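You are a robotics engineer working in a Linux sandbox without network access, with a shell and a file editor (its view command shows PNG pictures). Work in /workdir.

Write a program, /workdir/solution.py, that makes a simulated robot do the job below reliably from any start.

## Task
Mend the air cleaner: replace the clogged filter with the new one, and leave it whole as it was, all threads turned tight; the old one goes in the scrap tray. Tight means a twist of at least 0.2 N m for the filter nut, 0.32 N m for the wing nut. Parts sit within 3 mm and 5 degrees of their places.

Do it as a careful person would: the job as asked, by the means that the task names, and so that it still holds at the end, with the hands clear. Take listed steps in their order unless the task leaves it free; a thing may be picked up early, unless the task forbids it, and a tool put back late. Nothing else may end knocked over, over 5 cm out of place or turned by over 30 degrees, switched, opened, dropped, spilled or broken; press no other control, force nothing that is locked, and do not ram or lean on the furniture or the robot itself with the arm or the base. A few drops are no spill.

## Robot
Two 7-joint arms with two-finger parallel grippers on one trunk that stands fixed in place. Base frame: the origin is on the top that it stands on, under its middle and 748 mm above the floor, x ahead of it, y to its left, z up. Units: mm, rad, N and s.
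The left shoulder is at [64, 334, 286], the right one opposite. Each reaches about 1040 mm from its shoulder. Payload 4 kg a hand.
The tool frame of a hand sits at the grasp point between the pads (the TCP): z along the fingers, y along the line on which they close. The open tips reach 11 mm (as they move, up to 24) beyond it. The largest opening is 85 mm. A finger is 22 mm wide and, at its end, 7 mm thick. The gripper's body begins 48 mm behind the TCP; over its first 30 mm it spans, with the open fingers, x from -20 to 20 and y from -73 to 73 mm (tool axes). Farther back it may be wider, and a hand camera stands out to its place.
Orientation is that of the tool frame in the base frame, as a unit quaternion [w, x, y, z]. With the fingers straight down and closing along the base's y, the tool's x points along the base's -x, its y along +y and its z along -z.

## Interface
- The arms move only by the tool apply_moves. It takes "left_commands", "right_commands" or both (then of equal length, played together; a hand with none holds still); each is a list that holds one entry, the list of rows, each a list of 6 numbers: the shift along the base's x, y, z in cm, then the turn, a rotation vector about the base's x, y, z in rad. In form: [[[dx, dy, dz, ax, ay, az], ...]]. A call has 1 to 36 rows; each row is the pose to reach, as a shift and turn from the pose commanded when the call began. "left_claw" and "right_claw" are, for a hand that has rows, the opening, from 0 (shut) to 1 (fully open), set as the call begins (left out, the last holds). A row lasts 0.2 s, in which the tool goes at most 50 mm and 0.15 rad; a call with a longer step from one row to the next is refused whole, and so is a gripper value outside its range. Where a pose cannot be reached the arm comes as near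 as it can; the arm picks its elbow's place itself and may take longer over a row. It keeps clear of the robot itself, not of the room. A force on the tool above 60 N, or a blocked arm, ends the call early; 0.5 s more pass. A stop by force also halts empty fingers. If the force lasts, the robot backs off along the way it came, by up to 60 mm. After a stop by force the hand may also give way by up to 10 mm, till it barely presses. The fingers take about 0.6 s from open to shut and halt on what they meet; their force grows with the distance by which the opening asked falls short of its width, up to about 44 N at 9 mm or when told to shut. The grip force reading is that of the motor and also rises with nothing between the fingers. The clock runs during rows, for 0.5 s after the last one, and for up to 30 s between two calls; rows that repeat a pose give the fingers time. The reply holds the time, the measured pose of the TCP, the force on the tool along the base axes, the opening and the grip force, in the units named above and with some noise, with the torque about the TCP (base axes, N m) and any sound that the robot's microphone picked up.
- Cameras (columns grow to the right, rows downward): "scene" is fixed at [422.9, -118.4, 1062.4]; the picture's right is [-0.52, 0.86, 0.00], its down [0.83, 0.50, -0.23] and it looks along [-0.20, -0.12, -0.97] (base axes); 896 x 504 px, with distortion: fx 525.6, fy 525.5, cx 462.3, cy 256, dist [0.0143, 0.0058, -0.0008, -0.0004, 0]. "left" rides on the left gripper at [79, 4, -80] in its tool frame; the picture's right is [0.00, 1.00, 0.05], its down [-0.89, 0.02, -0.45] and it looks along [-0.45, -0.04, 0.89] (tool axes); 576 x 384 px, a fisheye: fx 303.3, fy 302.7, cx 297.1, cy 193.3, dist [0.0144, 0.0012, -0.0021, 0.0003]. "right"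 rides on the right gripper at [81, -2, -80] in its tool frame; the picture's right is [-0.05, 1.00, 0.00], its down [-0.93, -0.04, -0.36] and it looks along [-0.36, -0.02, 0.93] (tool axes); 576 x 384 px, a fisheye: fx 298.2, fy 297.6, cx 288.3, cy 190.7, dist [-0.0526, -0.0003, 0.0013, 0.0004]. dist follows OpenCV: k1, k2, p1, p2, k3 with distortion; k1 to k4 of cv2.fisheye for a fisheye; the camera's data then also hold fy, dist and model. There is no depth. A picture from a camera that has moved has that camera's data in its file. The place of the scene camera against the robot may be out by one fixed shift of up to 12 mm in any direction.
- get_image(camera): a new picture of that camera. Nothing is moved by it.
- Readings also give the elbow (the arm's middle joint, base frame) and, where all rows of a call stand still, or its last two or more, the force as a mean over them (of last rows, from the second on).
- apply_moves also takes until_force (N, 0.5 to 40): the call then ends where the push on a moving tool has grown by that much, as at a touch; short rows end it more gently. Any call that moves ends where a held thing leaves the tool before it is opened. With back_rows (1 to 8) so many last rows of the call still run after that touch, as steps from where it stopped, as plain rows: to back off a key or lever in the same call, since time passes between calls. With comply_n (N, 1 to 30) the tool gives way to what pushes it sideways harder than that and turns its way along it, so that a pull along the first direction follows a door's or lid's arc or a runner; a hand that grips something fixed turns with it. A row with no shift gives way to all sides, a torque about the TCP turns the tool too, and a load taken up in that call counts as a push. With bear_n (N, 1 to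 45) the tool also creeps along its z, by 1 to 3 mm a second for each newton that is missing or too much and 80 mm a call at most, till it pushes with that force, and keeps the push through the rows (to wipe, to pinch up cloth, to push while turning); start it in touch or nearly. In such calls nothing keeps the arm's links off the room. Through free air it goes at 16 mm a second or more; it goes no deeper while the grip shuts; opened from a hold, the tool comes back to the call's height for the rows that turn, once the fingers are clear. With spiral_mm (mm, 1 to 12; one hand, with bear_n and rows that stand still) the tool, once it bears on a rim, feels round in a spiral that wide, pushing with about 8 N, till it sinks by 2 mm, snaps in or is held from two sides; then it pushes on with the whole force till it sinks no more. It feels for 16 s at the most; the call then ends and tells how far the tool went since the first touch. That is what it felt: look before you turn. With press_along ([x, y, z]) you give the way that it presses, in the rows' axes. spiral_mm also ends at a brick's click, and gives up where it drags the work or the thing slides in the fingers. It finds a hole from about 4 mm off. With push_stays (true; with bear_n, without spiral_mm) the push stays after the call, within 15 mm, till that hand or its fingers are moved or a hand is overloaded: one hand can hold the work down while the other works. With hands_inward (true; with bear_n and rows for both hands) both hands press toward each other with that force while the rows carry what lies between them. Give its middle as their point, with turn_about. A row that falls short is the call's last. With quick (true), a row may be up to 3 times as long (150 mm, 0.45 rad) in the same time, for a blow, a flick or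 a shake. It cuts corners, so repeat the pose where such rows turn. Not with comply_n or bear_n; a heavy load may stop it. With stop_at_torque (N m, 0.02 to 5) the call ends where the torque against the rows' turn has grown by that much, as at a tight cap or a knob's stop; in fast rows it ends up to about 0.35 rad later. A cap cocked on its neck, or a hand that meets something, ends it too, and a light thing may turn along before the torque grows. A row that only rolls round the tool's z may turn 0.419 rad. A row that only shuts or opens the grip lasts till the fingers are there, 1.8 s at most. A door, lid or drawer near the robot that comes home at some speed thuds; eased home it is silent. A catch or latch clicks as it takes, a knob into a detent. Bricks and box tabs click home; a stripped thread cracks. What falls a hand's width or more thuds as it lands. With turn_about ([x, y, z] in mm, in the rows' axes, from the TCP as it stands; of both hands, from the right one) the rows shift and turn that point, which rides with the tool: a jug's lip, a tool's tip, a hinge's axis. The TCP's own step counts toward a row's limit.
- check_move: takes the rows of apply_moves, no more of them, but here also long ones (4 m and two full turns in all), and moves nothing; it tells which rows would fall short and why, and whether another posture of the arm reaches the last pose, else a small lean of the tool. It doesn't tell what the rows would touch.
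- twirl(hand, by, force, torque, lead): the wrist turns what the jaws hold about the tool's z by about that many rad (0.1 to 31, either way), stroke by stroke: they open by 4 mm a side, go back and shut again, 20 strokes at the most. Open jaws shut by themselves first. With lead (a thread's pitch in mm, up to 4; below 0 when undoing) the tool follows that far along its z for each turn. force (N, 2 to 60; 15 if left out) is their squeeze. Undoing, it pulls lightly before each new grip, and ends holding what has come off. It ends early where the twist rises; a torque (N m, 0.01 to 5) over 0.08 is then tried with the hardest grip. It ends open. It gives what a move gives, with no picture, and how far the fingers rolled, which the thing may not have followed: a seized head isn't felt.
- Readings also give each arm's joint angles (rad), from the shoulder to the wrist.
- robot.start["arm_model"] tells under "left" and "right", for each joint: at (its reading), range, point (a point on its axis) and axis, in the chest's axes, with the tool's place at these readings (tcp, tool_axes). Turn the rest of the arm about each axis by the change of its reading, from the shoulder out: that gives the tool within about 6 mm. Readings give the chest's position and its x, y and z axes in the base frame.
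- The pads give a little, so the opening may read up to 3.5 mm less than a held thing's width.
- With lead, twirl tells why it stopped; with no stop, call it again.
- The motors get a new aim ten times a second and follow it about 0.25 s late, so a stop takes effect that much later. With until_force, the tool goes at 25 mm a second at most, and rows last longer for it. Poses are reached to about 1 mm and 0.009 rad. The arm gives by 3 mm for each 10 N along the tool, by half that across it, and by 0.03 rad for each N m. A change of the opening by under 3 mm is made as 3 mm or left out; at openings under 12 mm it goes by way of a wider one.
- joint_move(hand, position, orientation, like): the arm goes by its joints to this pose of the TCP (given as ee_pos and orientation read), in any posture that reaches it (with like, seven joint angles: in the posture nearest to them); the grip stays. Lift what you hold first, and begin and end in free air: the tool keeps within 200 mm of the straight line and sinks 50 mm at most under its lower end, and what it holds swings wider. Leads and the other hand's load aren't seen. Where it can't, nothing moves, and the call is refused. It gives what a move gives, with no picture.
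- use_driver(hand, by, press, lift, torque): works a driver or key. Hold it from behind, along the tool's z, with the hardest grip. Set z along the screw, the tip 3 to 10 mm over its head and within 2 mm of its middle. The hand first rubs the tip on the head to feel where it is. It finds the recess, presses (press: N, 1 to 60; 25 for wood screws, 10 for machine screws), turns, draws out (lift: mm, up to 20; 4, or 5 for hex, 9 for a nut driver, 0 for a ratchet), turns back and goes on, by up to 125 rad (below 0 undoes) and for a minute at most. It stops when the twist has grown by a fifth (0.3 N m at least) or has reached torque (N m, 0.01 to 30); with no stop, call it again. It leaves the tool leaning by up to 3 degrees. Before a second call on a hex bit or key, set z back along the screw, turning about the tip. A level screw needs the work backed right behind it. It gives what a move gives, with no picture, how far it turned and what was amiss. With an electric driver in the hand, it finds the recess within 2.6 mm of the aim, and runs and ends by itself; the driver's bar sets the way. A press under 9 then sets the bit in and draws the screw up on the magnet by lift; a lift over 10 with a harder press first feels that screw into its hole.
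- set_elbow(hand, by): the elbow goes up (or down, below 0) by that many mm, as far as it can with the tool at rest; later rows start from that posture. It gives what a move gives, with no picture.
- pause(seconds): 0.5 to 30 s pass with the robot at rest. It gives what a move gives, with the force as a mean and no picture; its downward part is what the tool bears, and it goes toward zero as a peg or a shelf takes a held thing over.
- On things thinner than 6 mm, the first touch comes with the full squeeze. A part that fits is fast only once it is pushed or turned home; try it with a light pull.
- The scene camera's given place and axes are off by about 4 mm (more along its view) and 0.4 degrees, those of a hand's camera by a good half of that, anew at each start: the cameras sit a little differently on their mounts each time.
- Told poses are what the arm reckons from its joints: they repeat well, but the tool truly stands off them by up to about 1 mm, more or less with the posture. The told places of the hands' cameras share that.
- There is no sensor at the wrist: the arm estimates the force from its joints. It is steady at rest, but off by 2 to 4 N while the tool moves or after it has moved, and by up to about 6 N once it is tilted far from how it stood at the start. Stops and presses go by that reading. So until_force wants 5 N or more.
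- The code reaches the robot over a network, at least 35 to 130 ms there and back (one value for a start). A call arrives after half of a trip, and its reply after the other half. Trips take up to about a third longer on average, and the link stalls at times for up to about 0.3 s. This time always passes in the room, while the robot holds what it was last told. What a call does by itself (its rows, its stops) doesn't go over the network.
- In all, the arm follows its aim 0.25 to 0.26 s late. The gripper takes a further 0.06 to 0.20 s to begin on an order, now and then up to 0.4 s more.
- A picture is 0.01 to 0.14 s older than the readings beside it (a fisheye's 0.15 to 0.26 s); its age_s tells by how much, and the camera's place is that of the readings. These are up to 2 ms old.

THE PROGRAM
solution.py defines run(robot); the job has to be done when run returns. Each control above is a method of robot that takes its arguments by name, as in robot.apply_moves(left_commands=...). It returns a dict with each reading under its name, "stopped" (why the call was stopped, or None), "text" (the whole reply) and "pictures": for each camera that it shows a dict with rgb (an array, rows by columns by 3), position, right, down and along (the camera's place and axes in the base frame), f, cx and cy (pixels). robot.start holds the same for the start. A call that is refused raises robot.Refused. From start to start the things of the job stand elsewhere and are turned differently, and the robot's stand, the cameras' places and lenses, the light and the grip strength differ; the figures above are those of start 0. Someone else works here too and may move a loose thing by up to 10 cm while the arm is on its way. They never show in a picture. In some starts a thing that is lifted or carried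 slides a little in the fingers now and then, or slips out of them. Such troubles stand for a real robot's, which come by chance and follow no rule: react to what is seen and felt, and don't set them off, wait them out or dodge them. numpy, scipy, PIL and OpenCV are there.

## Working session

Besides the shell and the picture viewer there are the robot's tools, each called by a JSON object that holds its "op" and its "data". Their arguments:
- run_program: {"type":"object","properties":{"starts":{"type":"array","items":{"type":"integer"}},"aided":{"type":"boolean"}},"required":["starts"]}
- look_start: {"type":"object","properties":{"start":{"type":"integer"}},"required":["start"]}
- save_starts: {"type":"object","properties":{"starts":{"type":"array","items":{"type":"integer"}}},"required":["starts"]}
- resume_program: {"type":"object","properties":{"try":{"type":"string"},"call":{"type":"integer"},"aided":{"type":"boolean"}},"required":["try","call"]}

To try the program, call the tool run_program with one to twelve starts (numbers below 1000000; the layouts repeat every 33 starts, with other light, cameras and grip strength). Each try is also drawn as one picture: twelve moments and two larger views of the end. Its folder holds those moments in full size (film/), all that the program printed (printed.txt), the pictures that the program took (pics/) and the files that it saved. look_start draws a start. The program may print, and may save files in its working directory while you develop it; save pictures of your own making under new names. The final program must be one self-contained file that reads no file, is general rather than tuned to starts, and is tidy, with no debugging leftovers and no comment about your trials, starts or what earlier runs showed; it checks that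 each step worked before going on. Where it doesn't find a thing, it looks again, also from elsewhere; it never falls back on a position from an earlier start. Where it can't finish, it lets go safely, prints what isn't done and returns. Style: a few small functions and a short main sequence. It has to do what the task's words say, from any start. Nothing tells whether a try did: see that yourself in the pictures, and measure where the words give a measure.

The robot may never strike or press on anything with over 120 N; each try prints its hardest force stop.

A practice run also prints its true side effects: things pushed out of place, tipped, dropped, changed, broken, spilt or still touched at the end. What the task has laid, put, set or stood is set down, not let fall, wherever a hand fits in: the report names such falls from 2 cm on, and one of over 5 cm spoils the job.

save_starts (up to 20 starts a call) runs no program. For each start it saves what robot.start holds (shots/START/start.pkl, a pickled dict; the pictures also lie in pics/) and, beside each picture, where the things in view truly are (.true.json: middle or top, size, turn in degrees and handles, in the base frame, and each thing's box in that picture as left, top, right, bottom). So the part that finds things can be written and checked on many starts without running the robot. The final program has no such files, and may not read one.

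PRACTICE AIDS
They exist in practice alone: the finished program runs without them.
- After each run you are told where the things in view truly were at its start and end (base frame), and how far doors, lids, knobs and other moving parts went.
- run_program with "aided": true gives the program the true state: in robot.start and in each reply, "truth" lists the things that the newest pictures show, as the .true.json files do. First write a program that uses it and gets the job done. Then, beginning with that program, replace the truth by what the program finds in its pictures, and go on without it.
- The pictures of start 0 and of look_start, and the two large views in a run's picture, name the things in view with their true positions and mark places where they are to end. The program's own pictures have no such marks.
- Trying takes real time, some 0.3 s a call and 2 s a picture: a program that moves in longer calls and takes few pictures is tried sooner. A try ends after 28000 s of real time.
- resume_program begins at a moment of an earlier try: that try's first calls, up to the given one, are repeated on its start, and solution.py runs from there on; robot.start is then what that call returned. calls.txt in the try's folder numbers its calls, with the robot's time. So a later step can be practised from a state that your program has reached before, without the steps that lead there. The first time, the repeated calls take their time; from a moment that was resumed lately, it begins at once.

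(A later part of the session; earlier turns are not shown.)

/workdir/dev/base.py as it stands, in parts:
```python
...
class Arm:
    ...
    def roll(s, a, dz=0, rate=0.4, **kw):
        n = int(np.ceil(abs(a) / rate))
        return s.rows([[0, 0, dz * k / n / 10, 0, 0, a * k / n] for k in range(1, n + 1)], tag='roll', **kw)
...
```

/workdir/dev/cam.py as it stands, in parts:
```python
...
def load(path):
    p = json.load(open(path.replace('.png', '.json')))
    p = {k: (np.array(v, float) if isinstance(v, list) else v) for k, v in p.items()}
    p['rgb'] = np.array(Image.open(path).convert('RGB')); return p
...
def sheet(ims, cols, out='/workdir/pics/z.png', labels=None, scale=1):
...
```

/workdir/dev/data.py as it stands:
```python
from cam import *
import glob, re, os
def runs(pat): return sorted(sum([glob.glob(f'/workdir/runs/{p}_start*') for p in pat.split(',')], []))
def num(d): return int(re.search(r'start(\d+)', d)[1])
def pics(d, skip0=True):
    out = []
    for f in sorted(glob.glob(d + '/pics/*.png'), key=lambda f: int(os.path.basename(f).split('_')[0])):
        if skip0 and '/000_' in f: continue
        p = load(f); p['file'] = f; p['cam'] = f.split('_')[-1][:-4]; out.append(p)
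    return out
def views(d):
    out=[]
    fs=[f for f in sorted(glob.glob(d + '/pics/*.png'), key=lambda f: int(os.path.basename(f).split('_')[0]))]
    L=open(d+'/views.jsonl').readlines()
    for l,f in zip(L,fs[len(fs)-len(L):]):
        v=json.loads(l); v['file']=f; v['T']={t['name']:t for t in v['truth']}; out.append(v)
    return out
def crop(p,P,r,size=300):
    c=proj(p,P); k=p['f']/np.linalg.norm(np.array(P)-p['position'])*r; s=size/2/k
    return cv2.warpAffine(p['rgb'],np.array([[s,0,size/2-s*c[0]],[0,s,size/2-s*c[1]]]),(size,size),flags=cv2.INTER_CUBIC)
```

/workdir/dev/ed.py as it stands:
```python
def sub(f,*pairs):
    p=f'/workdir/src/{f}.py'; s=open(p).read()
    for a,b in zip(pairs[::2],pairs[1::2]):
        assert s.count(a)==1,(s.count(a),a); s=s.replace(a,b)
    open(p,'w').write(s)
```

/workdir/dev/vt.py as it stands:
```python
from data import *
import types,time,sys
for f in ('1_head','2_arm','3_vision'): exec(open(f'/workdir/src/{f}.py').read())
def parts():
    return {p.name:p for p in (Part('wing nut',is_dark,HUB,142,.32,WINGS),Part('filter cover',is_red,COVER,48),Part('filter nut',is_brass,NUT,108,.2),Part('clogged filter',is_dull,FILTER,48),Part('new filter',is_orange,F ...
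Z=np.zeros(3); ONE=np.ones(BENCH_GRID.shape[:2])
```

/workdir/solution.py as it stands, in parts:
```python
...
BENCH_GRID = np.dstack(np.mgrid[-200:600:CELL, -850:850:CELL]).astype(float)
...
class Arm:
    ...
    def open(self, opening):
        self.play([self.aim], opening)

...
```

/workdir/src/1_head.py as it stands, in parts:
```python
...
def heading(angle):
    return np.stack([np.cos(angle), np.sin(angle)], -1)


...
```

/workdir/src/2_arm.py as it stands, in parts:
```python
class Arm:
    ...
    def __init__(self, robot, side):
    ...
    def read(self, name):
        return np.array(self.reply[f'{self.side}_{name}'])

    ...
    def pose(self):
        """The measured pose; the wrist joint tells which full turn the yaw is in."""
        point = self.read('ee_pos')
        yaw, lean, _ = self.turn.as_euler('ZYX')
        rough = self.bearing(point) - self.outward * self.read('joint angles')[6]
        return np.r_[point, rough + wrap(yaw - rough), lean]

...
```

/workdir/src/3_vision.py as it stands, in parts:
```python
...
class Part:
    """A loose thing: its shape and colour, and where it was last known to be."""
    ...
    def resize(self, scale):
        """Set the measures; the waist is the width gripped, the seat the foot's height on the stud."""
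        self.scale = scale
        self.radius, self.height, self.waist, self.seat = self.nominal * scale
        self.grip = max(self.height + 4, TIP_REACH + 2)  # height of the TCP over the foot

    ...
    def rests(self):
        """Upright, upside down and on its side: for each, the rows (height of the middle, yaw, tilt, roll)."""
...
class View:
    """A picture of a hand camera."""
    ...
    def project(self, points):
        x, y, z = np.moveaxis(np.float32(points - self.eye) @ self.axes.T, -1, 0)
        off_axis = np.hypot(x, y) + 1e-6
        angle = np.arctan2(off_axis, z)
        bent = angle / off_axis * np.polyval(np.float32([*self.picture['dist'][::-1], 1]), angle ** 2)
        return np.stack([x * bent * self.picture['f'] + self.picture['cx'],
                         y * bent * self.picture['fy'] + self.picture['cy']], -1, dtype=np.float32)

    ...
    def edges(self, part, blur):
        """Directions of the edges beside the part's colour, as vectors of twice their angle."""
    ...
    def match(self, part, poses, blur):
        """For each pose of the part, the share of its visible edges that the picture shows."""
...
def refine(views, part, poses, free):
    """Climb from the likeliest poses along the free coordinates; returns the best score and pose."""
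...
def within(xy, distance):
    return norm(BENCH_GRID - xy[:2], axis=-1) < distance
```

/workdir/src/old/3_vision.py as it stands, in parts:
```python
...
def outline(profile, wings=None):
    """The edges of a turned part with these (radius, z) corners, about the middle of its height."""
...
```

View /workdir/pics/z.png

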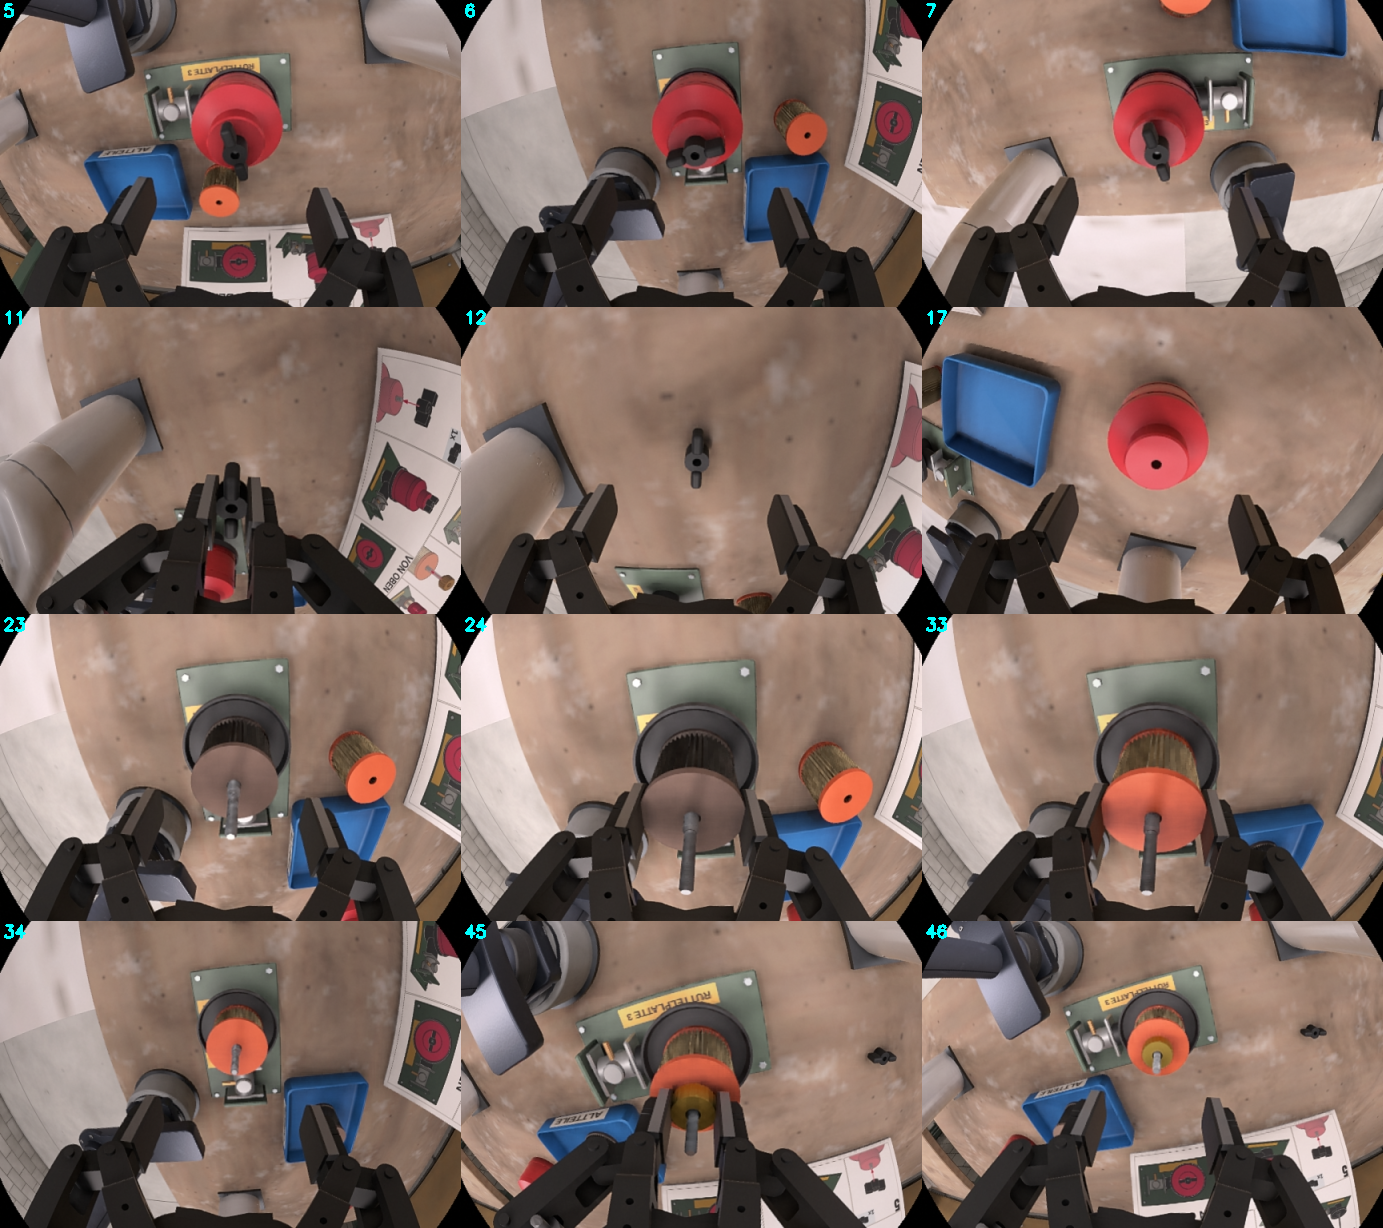

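```bash
cd /workdir/dev && cat > t9.py <<'E'
from vt import *
PP=parts()
def axis(po): return Rotation.from_euler('ZYZ',po[3:]).apply([0,0,1])
for d in runs(sys.argv[1]):
    V=views(d); T0={}
    for v in views('/workdir/runs/013_start%d'%num(d))[:5]: T0.update(v['T'])
    bench=T0['new filter']['foot_top_z'][0]; s=(T0['wing nut']['foot_top_z'][1]-bench)/162
    print('==',d,bench,round(s,3))
    for i,v in enumerate(V):
        name=v['part']
        if '016' in d:
            if i>5: continue
            name='filter cover'
        elif '017' in d:
            if i>11: continue
            name='new filter' if i<6 else 'wing nut'
        elif 'locate' not in v['where'] or name=='scrap tray': continue
        if name not in v['T']: continue
        t=v['T'][name]; p=PP[name]; p.resize(s); p.pose[:3]=t['centre']; w=View(load(v['file']),Z); t0=time.time()
        fl=ONE*(bench+(4 if name=='clogged filter' else 0))
        R=[fit([w],p,within(np.array(t['centre']),40),fl,[r]) for r in p.rests()]
        k=int(np.argmax([r[0] for r in R])); po=R[k][1]; t1=time.time()
        f=fit([w],p,within(np.array(t['centre']),200)&~within(np.array(t['centre']),2*p.radius+10),fl,p.rests())
        print(i,name[:12].ljust(12),'z',round(v['ee_pos'][2]),'tilt',round(t['tilt']),np.round([r[0] for r in R],2),k,'err',np.round(po[:3]-t['centre'],1),'yaw',round(np.degrees(po[3])),round(t['yaw']),'false',round(f[0],2),f'{t1-t0:.1f} {time.time()-t1:.1f}')
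E
python t9.py 013,016,017
```

```text
== /workdir/runs/013_start106 -6.0 0.969
12 wing nut     z 65 tilt 0 [0.65 0.45 0.39] 0 err [-0.4 -1.2 -0.3] yaw 169 -103 false 0.38 0.5 4.2
17 filter cover z 134 tilt 0 [0.63 0.36 0.32] 0 err [-1.6  0.1 -0.5] yaw 0 -156 false 0 0.3 0.0
22 filter nut   z 66 tilt 0 [0.84 0.59 0.41] 0 err [-0.4 -1.8 -0.2] yaw 0 -110 false 0.46 0.2 0.2
28 clogged filt z 105 tilt 0 [0.9  0.55 0.5 ] 0 err [-1.8 -1.3  0.1] yaw 0 -117 false 0.53 0.3 3.3
29 new filter   z 201 tilt 0 [0.82 0.49 0.47] 0 err [-0.6  0.1  0.1] yaw 0 34 false 0.27 0.3 0.3
30 new filter   z 102 tilt 0 [0.74 0.44 0.43] 0 err [-0.6 -0.8  0.1] yaw 0 34 false 0.2 0.3 0.3
35 filter nut   z 200 tilt 0 [0.84 0.69 0.49] 0 err [-0.2  0.4 -0.2] yaw 0 -110 false 0.53 0.2 0.3
36 filter nut   z 66 tilt 0 [0.84 0.59 0.41] 0 err [-0.4 -2.  -0.2] yaw 0 -110 false 0.38 0.3 0.2
47 filter cover z 200 tilt 0 [0.75 0.51 0.36] 0 err [-1.1  0.2 -0.5] yaw 0 -156 false 0 0.3 0.0
48 filter cover z 134 tilt 0 [0.65 0.34 0.3 ] 0 err [-0.9  0.4 -0.5] yaw 0 -156 false 0 0.3 0.0
53 wing nut     z 201 tilt 0 [0.59 0.55 0.42] 0 err [ 0.  -1.4 -0.3] yaw 168 -103 false 0.42 0.5 2.1
54 wing nut     z 65 tilt 0 [0.64 0.47 0.39] 0 err [-0.6 -1.4 -0.3] yaw 168 -103 false 0.4 0.6 4.9
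== /workdir/runs/013_start112 -4.0 0.981
12 wing nut     z 67 tilt 0 [0.6  0.41 0.41] 0 err [-0.8 -1.2 -0.2] yaw 140 50 false 0.45 0.6 2.4
17 filter cover z 136 tilt 0 [0.56 0.37 0.32] 0 err [-0.8  1.   0.1] yaw 0 -27 false 0 0.3 0.0
22 filter nut   z 67 tilt 0 [0.78 0.56 0.36] 0 err [-1.1 -1.2 -0.1] yaw 0 -14 false 0.48 0.2 0.3
27 clogged filt z 102 tilt 0 [0.8  0.48 0.45] 0 err [0.6 1.4 4.4] yaw 0 73 false 0.58 0.3 2.7
28 clogged filt z 202 tilt 0 [0.62 0.37 0.42] 0 err [ 6.4 -1.   4.4] yaw 0 73 false 0.41 0.3 2.8
29 clogged filt z 102 tilt 0 [0.42 0.28 0.45] 2 err [ 3.  -8.8  2.5] yaw 189 73 false 0.51 0.3 2.7
33 clogged filt z 107 tilt 0 [0.74 0.47 0.51] 0 err [ 0.1  4.6 -0.6] yaw 0 153 false 0.5 0.3 2.4
34 new filter   z 202 tilt 0 [0.87 0.52 0.48] 0 err [ 4.6 -1.6  0.4] yaw 0 81 false 0 0.2 0.0
35 new filter   z 103 tilt 0 [0.71 0.42 0.43] 0 err [ 4.2 -2.4  0.4] yaw 0 81 false 0.46 0.2 0.2
38 new filter   z 104 tilt 0 [0.73 0.42 0.42] 0 err [5.6 0.  0.4] yaw 0 98 false 0.28 0.2 0.2
39 new filter   z 202 tilt 0 [0.84 0.52 0.47] 0 err [-0.2  1.2  0.4] yaw 0 98 false 0.3 0.3 0.2
40 new filter   z 102 tilt 0 [0.77 0.47 0.47] 0 err [ 0.2 -0.2  0.4] yaw 0 98 false 0.21 0.3 0.2
45 filter nut   z 202 tilt 0 [0.84 0.67 0.51] 0 err [-0.8  0.6 -0.1] yaw 0 -14 false 0.66 0.2 0.4
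46 filter nut   z 66 tilt 0 [0.77 0.57 0.41] 0 err [-1.1 -1.4 -0.1] yaw 0 -14 false 0.53 0.2 0.3
54 filter cover z 202 tilt 0 [0.64 0.49 0.38] 0 err [0.4 0.5 0.1] yaw 0 -27 false 0 0.2 0.0
55 filter cover z 135 tilt 0 [0.55 0.35 0.32] 0 err [-0.8  0.8  0.1] yaw 0 -27 false 0 0.3 0.0
60 wing nut     z 202 tilt 0 [0.62 0.58 0.44] 0 err [-0.8  0.  -0.2] yaw 142 50 false 0.34 0.5 0.7
61 wing nut     z 67 tilt 0 [0.58 0.38 0.39] 0 err [-0.8 -1.4 -0.2] yaw 141 50 false 0.37 0.6 1.8
== /workdir/runs/013_start116 -1.0 0.969
12 wing nut     z 69 tilt 0 [0.62 0.38 0.33] 0 err [-2.   3.9 -0.3] yaw 155 63 false 0.38 0.5 5.6
17 filter cover z 139 tilt 0 [0.61 0.31 0.29] 0 err [ 1.4  3.9 -0.5] yaw 0 -150 false 0 0.3 0.0
== /workdir/runs/013_start120 -5.0 0.944
12 wing nut     z 66 tilt 0 [0.57 0.37 0.32] 0 err [ 0.8  1.2 -0.6] yaw 109 20 false 0.44 0.5 2.5
== /workdir/runs/013_start129 -9.0 0.981
12 wing nut     z 62 tilt 0 [0.58 0.37 0.31] 0 err [ 5.8  5.5 -0.2] yaw 32 122 false 0.51 0.6 5.5
17 filter cover z 132 tilt 0 [0.56 0.23 0.32] 0 err [2.1 7.6 0.1] yaw 0 -36 false 0 0.2 0.0
== /workdir/runs/013_start130 -7.0 1.093
== /workdir/runs/016_start106 -6.0 0.969
0 filter cover z 90 tilt 0 [0.41 0.21 0.42] 2 err [-4.5 -5.9 -6.3] yaw 264 -156 false 0.32 0.2 0.5
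1 filter cover z 39 tilt 90 [0.17 0.19 0.73] 2 err [-1.6 -2.2 -0.3] yaw 249 -21 false 0.29 0.2 0.3
2 filter cover z 60 tilt 90 [0.14 0.19 0.69] 2 err [-1.4 -2.1 -0.3] yaw 251 -20 false 0.27 0.4 0.3
3 filter cover z 114 tilt 90 [0.16 0.19 0.62] 2 err [-1.6 -0.9 -0.3] yaw 250 -20 false 0 0.3 0.0
4 filter cover z 114 tilt 90 [0.13 0.15 0.69] 2 err [-1.8  0.6 -0.3] yaw 249 -20 false 0.29 0.4 0.2
5 filter cover z 113 tilt 90 [0.18 0.21 0.7 ] 2 err [-0.5  1.8 -0.3] yaw 251 -20 false 0.3 0.4 0.3
== /workdir/runs/017_start106 -6.0 0.969
0 new filter   z 51 tilt 0 [0.54 0.43 0.41] 0 err [-3.9 -4.8  0.1] yaw 0 33 false 0.29 0.4 1.3
1 new filter   z 26 tilt 90 [0.19 0.12 0.72] 2 err [-0.9 -1.6  0.1] yaw 249 -21 false 0.34 0.3 0.8
2 new filter   z 48 tilt 90 [0.2  0.18 0.72] 2 err [-1.2 -1.9  0.1] yaw 249 -21 false 0.4 0.3 0.9
3 new filter   z 87 tilt 90 [0.26 0.17 0.64] 2 err [-0.5 -2.1  0.1] yaw 249 -21 false 0.47 0.3 0.8
4 new filter   z 87 tilt 90 [0.21 0.19 0.55] 2 err [ 1.5 -0.2  0.1] yaw 244 -21 false 0.52 0.3 0.9
5 new filter   z 87 tilt 90 [0.26 0.2  0.7 ] 2 err [0.9 1.1 0.1] yaw 248 -21 false 0.49 0.3 0.6
6 wing nut     z 22 tilt 0 [0.63 0.37 0.45] 0 err [-5.   0.9 -0.3] yaw 164 -103 false 0.45 0.8 4.5
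7 wing nut     z 15 tilt 90 [0.31 0.3  0.65] 2 err [-1.2 -0.4 -3.5] yaw 253 -22 false 0.39 0.7 3.0
8 wing nut     z 36 tilt 90 [0.39 0.43 0.73] 2 err [-1.4 -1.5 -0.5] yaw 247 -21 false 0.38 0.6 3.1
9 wing nut     z 68 tilt 90 [0.37 0.31 0.65] 2 err [-1.2 -1.9 -0.5] yaw 251 -21 false 0.41 0.4 3.7
10 wing nut     z 68 tilt 90 [0 0 0] 0 err [0. 0. 0.] yaw 0 -21 false 0.3 0.0 0.6
11 wing nut     z 68 tilt 90 [0.25 0.32 0.62] 2 err [-0.1  1.4 -0.5] yaw 247 -21 false 0.47 0.5 2.0
```

```bash
cd /workdir/dev && cat > t10.py <<'E'
from vt import *
PP=parts()
def turn(v): return Rotation.from_quat(np.roll(v['orientation'],-1))
for d in runs(sys.argv[1]):
    V=views(d); T0={}
    for v in V[:5]: T0.update(v['T'])
    bench=T0['new filter']['foot_top_z'][0]; s=(T0['wing nut']['foot_top_z'][1]-bench)/162
    for p in PP.values(): p.resize(s)
    print('==',d,bench,round(s,3),T0['wing nut']['centre'],T0['wing nut']['yaw'])
    E={}
    for name in ('filter cover','wing nut'):
        c=PP[name]; A=[];b=[];sc_=[]
        for v in V[5:8]:
            w=View(load(v['file']),Z); c.pose[:3]=T0[name]['centre']
            sc,po=fit([w],c,within(c.pose,20),ONE*(bench+c.seat),c.rests()[:1])
            if name=='filter cover': sc,po=refine([w],c,po+np.outer(np.arange(-12,13,2),np.r_[(w.eye-po[:3])/norm(w.eye-po[:3]),0,0,0]),[0,1,2])
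            A.append(np.c_[np.eye(3)[:,:2],turn(v).as_matrix()]); b.append(po[:3]-[0,0,bench+c.seat+c.height/2]); sc_.append((round(float(sc),2),round(np.degrees(po[3])),round(b[-1][2],1)))
        x=np.linalg.lstsq(np.vstack(A),np.hstack(b),rcond=None)[0]; E[name]=x[2:]
        print(name,sc_,'stud',x[:2],'e',x[2:],'res',np.abs(np.vstack(A)@x-np.hstack(b)).max().round(2))
    print('   later tcp',[v['ee_pos'][:2] for v in V if v['where'].endswith('take_off/look')][3::3])
    for i,v in enumerate(V):
        name=v['part']
        if 'locate' not in v['where'] or name=='scrap tray' or v['cam']!=V[5]['cam'] or v['ee_pos'][2]>190 or name not in v['T']: continue
        t=v['T'][name]; p=PP[name]; p.pose[:3]=t['centre']; out=[]
        for e in E.values():
            w=View(load(v['file']),turn(v).apply(e))
            sc,po=fit([w],p,within(p.pose,40),ONE*t['foot_top_z'][0],p.rests()[:1]); out.append((round(float(sc),2),turn(v).inv().apply(po[:3]-t['centre'])[:2].round(1).tolist(),turn(v).inv().apply(po[:3]-v['ee_pos'])[:2].round(1).tolist()))
        print(i,name[:12].ljust(12),out)
E
python t10.py 013
```

```text
== /workdir/runs/013_start106 -6.0 0.969 [139.0, 106.0, 141.0] 8.0
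filter cover [(0.56, 0, np.float64(4.0)), (0.52, 0, np.float64(2.5)), (0.55, 0, np.float64(2.1))] stud [138.53 105.94] e [-0.76 -0.46 -2.82] res 1.13
wing nut [(0.57, 98, np.float64(0.0)), (0.72, 99, np.float64(0.0)), (0.61, 97, np.float64(0.0))] stud [138.73 105.95] e [-1.54 -0.34 -0.  ] res 0.19
   later tcp [[138.8, 105.6], [138.8, 105.9], [138.5, 105.9]]
12 wing nut     [(0.65, [0.8, 0.6], [-0.1, 0.9]), (0.65, [0.2, 0.3], [-0.6, 0.7])]
17 filter cover [(0.66, [0.3, -0.1], [1.4, 0.2]), (0.63, [0.1, -0.2], [1.2, 0.1])]
22 filter nut   [(0.82, [0.5, 0.3], [0.8, 0.2]), (0.84, [-0.4, 0.2], [-0.1, 0.1])]
28 clogged filt [(0.93, [-0.0, 0.0], [1.2, -0.6]), (0.9, [-0.6, -0.2], [0.6, -0.8])]
30 new filter   [(0.84, [1.2, 0.1], [1.6, 0.5]), (0.74, [0.6, 0.1], [1.1, 0.6])]
36 filter nut   [(0.82, [0.4, 0.5], [0.5, 0.4]), (0.84, [-0.3, 0.3], [-0.2, 0.1])]
48 filter cover [(0.66, [1.0, 0.0], [1.6, -0.3]), (0.65, [0.7, -0.3], [1.3, -0.6])]
54 wing nut     [(0.65, [0.7, 0.2], [1.3, 0.3]), (0.66, [0.2, 0.4], [0.8, 0.4])]
== /workdir/runs/013_start112 -4.0 0.981 [165.0, 140.0, 145.0] 122.0
filter cover [(0.57, 0, np.float64(0.2)), (0.54, 0, np.float64(1.7)), (0.56, 0, np.float64(2.4))] stud [166.02 139.86] e [ 0.62 -0.94 -1.42] res 1.26
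wing nut [(0.53, 30, np.float64(0.0)), (0.57, 30, np.float64(0.0)), (0.6, 32, np.float64(0.0))] stud [165.53 139.58] e [-0.62 -0.66  0.  ] res 0.39
   later tcp [[166.1, 139.3], [165.9, 139.8], [165.9, 139.4]]
12 wing nut     [(0.6, [-1.2, 1.0], [-1.2, -0.4]), (0.6, [-0.7, 0.8], [-0.7, -0.7])]
17 filter cover [(0.58, [-1.3, 0.6], [-1.2, 0.4]), (0.56, [-0.7, 0.4], [-0.7, 0.1])]
22 filter nut   [(0.77, [-1.4, 0.8], [-1.3, -0.2]), (0.78, [-0.9, 0.4], [-0.9, -0.6])]
27 clogged filt [(0.8, [-0.2, 0.9], [0.2, 0.5]), (0.76, [0.1, 0.6], [0.5, 0.2])]
40 new filter   [(0.8, [0.0, 0.9], [0.5, 0.5]), (0.77, [0.5, 0.9], [1.0, 0.4])]
46 filter nut   [(0.77, [-1.7, 0.8], [-1.6, 0.8]), (0.77, [-1.3, 0.6], [-1.2, 0.6])]
55 filter cover [(0.57, [-1.2, 0.8], [-1.0, 1.0]), (0.55, [-0.4, 0.5], [-0.2, 0.6])]
61 wing nut     [(0.58, [-1.4, 1.2], [-1.1, 1.6]), (0.58, [-1.0, 0.8], [-0.6, 1.2])]
== /workdir/runs/013_start116 -1.0 0.969 [121.0, 164.0, 147.0] -85.0
filter cover [(0.53, 0, np.float64(3.4)), (0.55, 0, np.float64(2.5)), (0.56, 0, np.float64(3.0))] stud [121.21 163.77] e [ 3.31 -3.56 -2.95] res 0.46
wing nut [(0.55, 6, np.float64(0.0)), (0.52, 5, np.float64(0.0)), (0.51, 188, np.float64(0.0))] stud [121.58 163.82] e [ 2.55 -3.45  0.01] res 0.23
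   later tcp [[122.0, 164.0], [121.1, 163.9]]
12 wing nut     [(0.6, [0.6, 0.2], [1.0, -0.0]), (0.62, [-0.0, 0.0], [0.4, -0.3])]
17 filter cover [(0.62, [0.0, -0.2], [0.6, 0.3]), (0.61, [-0.3, -0.1], [0.2, 0.4])]
== /workdir/runs/013_start120 -5.0 0.944 [216.0, 90.0, 139.0] 89.0
filter cover [(0.6, 0, np.float64(6.3)), (0.55, 0, np.float64(6.1)), (0.56, 0, np.float64(6.1))] stud [215.09  89.95] e [ 3.65 -0.58 -6.16] res 0.37
wing nut [(0.54, 3, np.float64(0.0)), (0.57, -3, np.float64(0.0)), (0.62, 0, np.float64(0.0))] stud [214.88  89.78] e [ 1.58 -0.21  0.  ] res 0.19
   later tcp [[215.4, 90.1]]
12 wing nut     [(0.54, [1.0, -0.0], [0.4, 0.7]), (0.57, [-0.3, -0.2], [-0.9, 0.5])]
== /workdir/runs/013_start129 -9.0 0.981 [155.0, -66.0, 140.0] -85.0
filter cover [(0.51, 0, np.float64(0.5)), (0.51, 0, np.float64(-2.1)), (0.56, 0, np.float64(-0.2))] stud [155.54 -65.92] e [-1.84 -7.64  0.58] res 1.47
wing nut [(0.48, 6, np.float64(0.0)), (0.54, 4, np.float64(0.0)), (0.46, 184, np.float64(0.0))] stud [155.55 -65.98] e [-0.99 -6.92 -0.02] res 0.22
   later tcp [[155.1, -66.5], [155.5, -66.1]]
12 wing nut     [(0.58, [-0.1, -0.1], [0.6, 0.7]), (0.58, [-0.7, -0.9], [0.1, -0.1])]
17 filter cover [(0.56, [0.2, -0.1], [0.5, 0.5]), (0.56, [-0.4, -0.8], [-0.1, -0.2])]
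== /workdir/runs/013_start130 -7.0 1.093 [126.0, 166.0, 159.0] 79.0
filter cover [(0.52, 0, np.float64(-5.4)), (0.55, 0, np.float64(-6.3)), (0.5, 0, np.float64(-6.5))] stud [126.01 166.63] e [-4.69 -0.48  6.09] res 0.67
wing nut [(0.46, 169, np.float64(0.0)), (0.52, -12, np.float64(0.0)), (0.52, 168, np.float64(0.0))] stud [126.22 166.11] e [-1.39 -0.54 -0.  ] res 0.04
   later tcp []
```

```bash
cd /workdir/dev && cat > t11.py <<'E'
from vt import *
def turn(v): return Rotation.from_quat(np.roll(v['orientation'],-1))
ims=[]
for d,e in (('013_start106',[-0.76,-0.46,-2.82]),('013_start116',[3.31,-3.56,-2.95])):
    V=views('/workdir/runs/'+d); v=V[12]; p=load(v['file']); w=View(p,turn(v).apply(e))
    for side in (-1,1):
        c=w.project(v['ee_pos']+turn(v).apply([0,side*48,-5])); S=6; o=c-55
        im=cv2.warpAffine(p['rgb'],np.array([[S,0,-S*o[0]],[0,S,-S*o[1]]]),(660,660),flags=cv2.INTER_CUBIC); im=np.uint8((im/255)**0.6*255)
        for x in (-11,11):
            for y in (42.6,50):
                for z in (11,-26):
                    q=(w.project(v['ee_pos']+turn(v).apply([x,side*y,z]))-o)*S; cv2.circle(im,tuple(q.astype(int).tolist()),3,(0,255,0) if x>0 else (255,0,0),-1)
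        ims.append(im)
sheet(ims,2,scale=0.8)
E
python t11.py
```

```text
(no output)
```

View /workdir/pics/z.png

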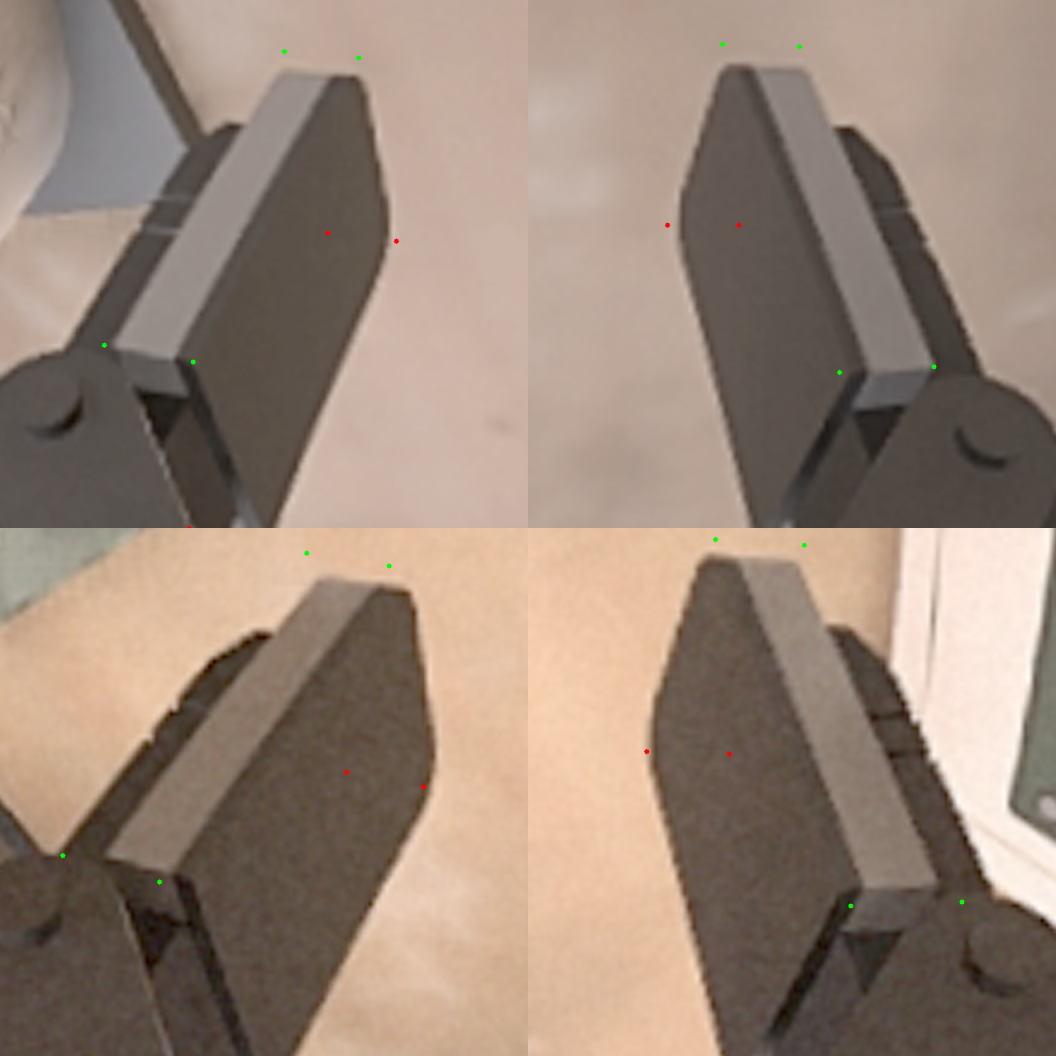

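```bash
cd /workdir/dev && python - <<'E'
from ed import sub
sub('3_vision','''def mesh_edges(rings):''','''def lathe(outline):
    """A round solid, as a stack of rings."""
    return [np.array([np.c_[radius * heading(np.arange(24) * np.pi / 12), np.full(24, z)] for radius, z in outline])]


def block_pair(half, inner, outer, *levels):
    """Two blocks opposite each other along y, as stacks of rings."""
    corners = np.array([(half, inner), (half, outer), (-half, outer), (-half, inner)])
    return [np.array([np.c_[side * corners, np.full(4, z)] for z in levels]) for side in (1, -1)]


def mesh_edges(rings):''',
'''    def __init__(self, name, colour, outline, seat=0, tight=0, wings=None):
        self.name, self.colour, self.tight, self.winged = name, colour, tight, bool(wings)
        solids = [[np.c_[radius * heading(np.arange(24) * np.pi / 12), np.full(24, z)] for radius, z in outline]]
        if wings:
            half, inner, outer, *levels = wings
            corners = np.array([(half, inner), (half, outer), (-half, outer), (-half, inner)])
            solids += [[np.c_[side * corners, np.full(4, z)] for z in levels] for side in (1, -1)]
        self.edges = np.float32([piece for solid in solids for piece in mesh_edges(np.array(solid))])
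        self.nominal = np.array([*self.edges[:, 1:3].max(0), 2 * outline[-2][0], seat])
''','''    def __init__(self, name, colour, solids, waist=0, seat=0, tight=0):
        self.name, self.colour, self.tight, self.winged = name, colour, tight, len(solids) > 1
        self.edges = np.float32([piece for solid in solids for piece in mesh_edges(solid)])
        self.nominal = np.array([*self.edges[:, 1:3].max(0), waist, seat])
''')
E
cat > vt.py <<'E'
from data import *
import types,time,sys
for f in ('1_head','2_arm','3_vision'): exec(open(f'/workdir/src/{f}.py').read())
def parts():
    return {p.name:p for p in (Part('wing nut',is_dark,lathe(HUB)+block_pair(*WINGS),17.6,142,.32),Part('filter cover',is_red,lathe(COVER),45,48),Part('filter nut',is_brass,lathe(NUT),26.2,108,.2),Part('clogged filter',is_dull,lathe(FILTER),56,48),Part('new filter',is_orange,lathe(FILTER),56,48),Part('scrap tray',is_blue,lathe([(88,0),(88,36)])))}
Z=np.zeros(3); ONE=np.ones(BENCH_GRID.shape[:2])
def turn(v): return Rotation.from_quat(np.roll(v['orientation'],-1))
E
cat > t12.py <<'E'
from vt import *
REF={106:(-1.54,-.34),112:(-.62,-.66),116:(2.55,-3.45),120:(1.58,-.21),129:(-.99,-6.92),130:(-1.39,-.54)}
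x=np.array([11,42.6,50,36.]); 
def mk(x): return Part('pads',lambda r,*a:np.ones_like(r),block_pair(x[0],x[1],x[2],0,x[3]))
D=[]
for d in runs('013'):
    V=views(d)
    for v in V[:4]+V[5:7]: D.append([num(d),v,View(load(v['file']),Z),None,v['cam']==V[5]['cam']])
G=np.mgrid[-12:13:2,-12:13:2,-16:17:4].reshape(3,-1).T
for it in range(3):
    p=mk(x); t0=time.time()
    for r in D:
        n,v,w,po,m=r; nom=np.r_[v['ee_pos']+turn(v).apply([0,0,-8]),turn(v).as_euler('ZYX')[0],0,0]; p.pose=nom; w.fields={}
        sc,po=refine([w],p,nom+np.pad(G,((0,0),(0,3))) if po is None else po[None],[0,1,2]); r[3]=po
        e=turn(v).inv().apply(po[:3]-nom[:3])
        if it==2: print(n,v['cam'],round(sc,2),e,*(('eff-ref',(e[:2]+[0.6*e[2],0]-REF[n])) if m else ()))
    def f(x):
        p.edges=mk(x).edges; return np.mean([r[2].match(p,r[3][None],0.5)[0] for r in D])
    for i in range(4): x=max([x+np.eye(4)[i]*dd for dd in (-1.5,-1,-.6,-.3,0,.3,.6,1,1.5)],key=f)
    print(x,f(x),(time.time()-t0)/len(D))
E
python t12.py
```

```text
[10.7 42.9 50.  35.7] 0.7802718 0.12316290537516277
[10.7 43.2 50.  35.7] 0.7960952 0.06835646761788262
106 left 0.87 [-2.05 -3.4   5.45]
106 right 0.84 [-1.34 -0.36 -2.65] eff-ref [-1.39 -0.02]
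106 left 0.85 [-1.85 -3.28  5.16]
106 right 0.83 [-1.6  -0.16 -2.4 ] eff-ref [-1.5   0.18]
106 right 0.87 [-1.45 -0.05 -2.26] eff-ref [-1.26  0.29]
106 right 0.78 [-1.6  -0.23 -2.15] eff-ref [-1.35  0.11]
112 left 0.83 [-1.05 -4.01  5.05]
112 right 0.84 [-0.06 -0.15 -3.3 ] eff-ref [-1.42  0.51]
112 left 0.84 [-0.9  -4.96  5.24]
112 right 0.88 [ 0.09 -0.13 -3.25] eff-ref [-1.24  0.53]
112 right 0.89 [-0.2   0.06 -2.4 ] eff-ref [-1.02  0.72]
112 right 0.79 [-0.38 -0.53 -3.05] eff-ref [-1.59  0.13]
116 left 0.87 [-2.84 -3.51  3.99]
116 right 0.9 [ 0.95 -2.9   0.61] eff-ref [-1.23  0.55]
116 left 0.83 [-2.79 -3.37  3.69]
116 right 0.87 [ 0.61 -2.95  0.4 ] eff-ref [-1.7  0.5]
116 right 0.91 [ 0.94 -3.32 -0.  ] eff-ref [-1.62  0.13]
116 right 0.81 [ 1.32 -3.46  0.31] eff-ref [-1.04 -0.01]
120 left 0.86 [ 1.87 -4.85 -3.84]
120 right 0.86 [ 2.35  0.24 -3.75] eff-ref [-1.48  0.45]
120 left 0.83 [ 2.04 -4.76 -4.42]
120 right 0.86 [ 2.3   0.42 -3.7 ] eff-ref [-1.5   0.63]
120 right 0.85 [ 2.49 -0.06 -2.89] eff-ref [-0.83  0.15]
120 right 0.72 [ 2.33 -0.23 -3.49] eff-ref [-1.35 -0.02]
129 right 0.85 [-4.04  0.24  7.01]
129 left 0.78 [-2.99 -7.27  2.55] eff-ref [-0.47 -0.35]
129 left 0.7 [-3.15 -7.5   2.43] eff-ref [-0.7  -0.58]
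129 right 0.83 [-3.52  0.77  7.07]
129 left 0.71 [-3.19 -7.45  1.92] eff-ref [-1.05 -0.53]
129 left 0.78 [-3.3  -7.31  2.13] eff-ref [-1.03 -0.39]
130 left 0.8 [-1.44 -3.55  0.29]
130 right 0.83 [-6.64 -0.25  4.91] eff-ref [-2.3   0.29]
130 left 0.78 [-2.4  -3.25  0.5 ]
130 right 0.84 [-6.21 -0.41  4.99] eff-ref [-1.83  0.13]
130 right 0.86 [-5.   -0.37  4.58] eff-ref [-0.86  0.17]
130 right 0.79 [-5.95 -0.6   5.02] eff-ref [-1.54 -0.06]
[11.  43.2 50.  36. ] 0.80512685 0.06986392868889703
```

```bash
cd /workdir/runs && grep -h "feel_top" 013_start106/log.txt 013_start112/log.txt 013_start129/log.txt | grep TOUCH | cut -c1-130; grep -h -B6 -A3 "tighten" 013_start106/log.txt | cut -c1-150 | head -40; tail -12 013_start106/log.txt | cut -c1-260; tail -8 013_start112/log.txt | cut -c1-200
```

```text
13 38 r measure/feel_top/touch p=269.5 195.0 18.4 y=1.19 F=1 -0 1 Tz=0.09 w=0.0 TOUCH
19 48 r measure/feel_top/touch p=139.1 106.2 174.8 y=0.70 F=1 0 1 Tz=0.06 w=0.0 TOUCH
35 64 r take_off/feel_top/touch p=138.6 106.0 171.2 y=0.14 F=-0 -2 1 Tz=-0.02 w=14.5 TOUCH
100 195 r take_off/feel_top/touch p=139.0 106.1 155.8 y=1.33 F=0 -1 1 Tz=0.07 w=13.7 TOUCH
119 223 r take_off/feel_top/touch p=139.4 105.6 139.2 y=-0.24 F=0 -0 2 Tz=0.06 w=14.1 TOUCH
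188 362 r take_off/feel_top/touch p=138.4 105.9 122.8 y=1.33 F=0 -1 0 Tz=-0.02 w=14.5 TOUCH
228 412 r put_on/feel_top/touch p=138.5 105.6 122.8 y=1.32 F=1 0 1 Tz=0.12 w=14.1 TOUCH
306 574 r put_on/feel_top/touch p=138.1 105.3 138.4 y=2.72 F=-1 -0 1 Tz=0.04 w=14.1 TOUCH
329 609 r put_on/feel_top/touch p=138.1 106.5 155.5 y=1.33 F=1 0 -0 Tz=0.22 w=14.5 TOUCH
13 37 r measure/feel_top/touch p=239.8 -0.5 20.0 y=1.07 F=-0 -0 1 Tz=0.14 w=0.0 TOUCH
19 47 r measure/feel_top/touch p=165.5 139.7 176.5 y=0.67 F=-2 -1 -1 Tz=0.09 w=0.0 TOUCH
35 66 r take_off/feel_top/touch p=165.5 140.1 174.7 y=2.13 F=2 -1 1 Tz=0.17 w=14.4 TOUCH
104 213 r take_off/feel_top/touch p=166.0 139.9 158.0 y=1.33 F=-1 -1 2 Tz=0.24 w=14.4 TOUCH
123 247 r take_off/feel_top/touch p=165.5 139.0 143.1 y=-0.24 F=-0 -1 2 Tz=0.20 w=14.4 TOUCH
180 364 r take_off/feel_top/touch p=166.0 139.2 125.0 y=1.32 F=-1 -1 1 Tz=0.12 w=14.0 TOUCH
258 490 r put_on/feel_top/touch p=166.4 139.7 125.2 y=1.33 F=-0 -1 2 Tz=0.09 w=14.0 TOUCH
327 650 r put_on/feel_top/touch p=165.6 139.0 140.7 y=1.95 F=0 -1 3 Tz=0.13 w=13.7 TOUCH
350 691 r put_on/feel_top/touch p=165.0 139.4 158.0 y=1.33 F=0 -2 0 Tz=0.32 w=14.0 TOUCH
14 47 l measure/feel_top/touch p=240.2 74.6 15.1 y=-0.95 F=-0 -1 -0 Tz=0.12 w=0.0 TOUCH
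20 57 l measure/feel_top/touch p=154.7 -65.9 173.4 y=-0.67 F=2 -1 1 Tz=0.02 w=0.0 TOUCH
36 74 l take_off/feel_top/touch p=154.6 -66.0 169.7 y=-1.49 F=-0 0 1 Tz=0.03 w=13.9 TOUCH
109 222 l take_off/feel_top/touch p=154.9 -66.3 154.4 y=-1.32 F=0 -0 0 Tz=0.13 w=14.4 TOUCH
128 251 l take_off/feel_top/touch p=155.8 -66.5 136.8 y=-2.90 F=2 1 1 Tz=-0.02 w=13.9 TOUCH
282 542 r put_on/screw_on/line p=139.4 106.2 124.6 y=2.90 F=0 -0 -1 Tz=-0.06 w=56.1
283 544 r put_on/screw_on/grasp p=139.6 105.8 124.4 y=2.90 F=0 -0 -0 Tz=-0.01 w=25.2
284 548 r put_on/screw_on/line p=137.9 106.3 123.9 y=-0.25 F=-1 0 -1 Tz=0.19 w=25.2
285 552 r put_on/screw_on/line p=139.5 106.5 123.8 y=2.90 F=-0 -0 -0 Tz=0.08 w=55.6
286 553 r put_on/screw_on/grasp p=139.0 106.0 123.6 y=2.90 F=-1 -3 0 Tz=0.11 w=25.2
287 557 r put_on/screw_on/line p=138.4 106.2 123.0 y=-0.21 F=-2 -0 1 Tz=0.15 w=25.2 TORQUE
288 558 r screw_on/tighten/line p=138.4 106.2 122.9 y=-0.23 F=-0 2 -0 Tz=0.43 w=25.2
289 PIC screw_on/tighten/look filter nut c=139 106 106 foot=99.0 yaw=-28.0 tilt=0
290 562 r put_on/screw_on/line p=139.8 106.0 126.4 y=2.91 F=-0 -0 -0 Tz=0.09 w=55.6
291 563 r put_on/screw_on/grasp p=139.6 105.9 126.8 y=2.92 F=3 2 2 Tz=0.19 w=25.2
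292 564 r put_on/screw_on/line p=139.6 105.9 126.8 y=2.87 F=3 0 2 Tz=0.10 w=25.2 TORQUE
293 564 r screw_on/tighten/line p=139.5 105.9 126.7 y=2.85 F=3 -1 2 Tz=0.71 w=25.2
294 PIC screw_on/tighten/look filter nut c=139 106 106 foot=99.0 yaw=-31.0 tilt=0
295 565 r screw_on/tighten/line p=139.5 105.9 126.6 y=2.81 F=0 -0 -1 Tz=0.06 w=25.2
296 PIC screw_on/tighten/look filter nut c=139 106 106 foot=99.0 yaw=-33.0 tilt=0
297 566 r screw_on/tighten/line p=139.4 105.8 126.5 y=2.78 F=3 2 1 Tz=0.51 w=25.2
298 PIC screw_on/tighten/look filter nut c=139 106 106 foot=99.0 yaw=-35.0 tilt=0
299 567 r screw_on/tighten/line p=139.4 105.8 126.4 y=2.73 F=0 -2 -1 Tz=0.51 w=25.2
300 PIC screw_on/tighten/look filter nut c=139 106 106 foot=99.0 yaw=-37.0 tilt=0
301 568 r put_on/open p=139.4 105.8 126.4 y=2.72 F=0 0 -1 Tz=-0.10 w=56.1
302 570 r put_on/to_height p=139.3 105.7 200.9 y=2.72 F=0 -0 -2 Tz=0.07 w=56.1
303 PIC put_on/look filter nut c=139 106 106 foot=99.0 yaw=-37.0 tilt=0
    try: _run(_Spy(robot)); print('END cpu', round(time.process_time()))
         ~~~~^^^^^^^^^^^^^
  File "solution.py", line 564, in run
    put_on(job, part)
    ~~~~~~^^^^^^^^^^^
  File "solution.py", line 542, in put_on
    arm.play([arm.aim] * 2, bear_n=8, spiral_mm=6)
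    ~~~~~~~~^^^^^^^^^^^^^^^^^^^^^^^^^^^^^^^^^^^^^^
  File "solution.py", line 133, in play
    raise Trouble(f'the {self.side} arm stopped: {stop}')
<run_path>.Trouble: the right arm stopped: stopped in row 2 (right hand): it sank and bears again, or is held from two sides; the commanded pose is now the measured one

    arm = pick(job, part, (job.main, 0))
  File "solution.py", line 413, in pick
    arm.grasp(part)
    ~~~~~~~~~^^^^^^
  File "solution.py", line 173, in grasp
    raise Trouble(f'the fingers did not get the {part.name}')
<run_path>.Trouble: the fingers did not get the wing nut
```

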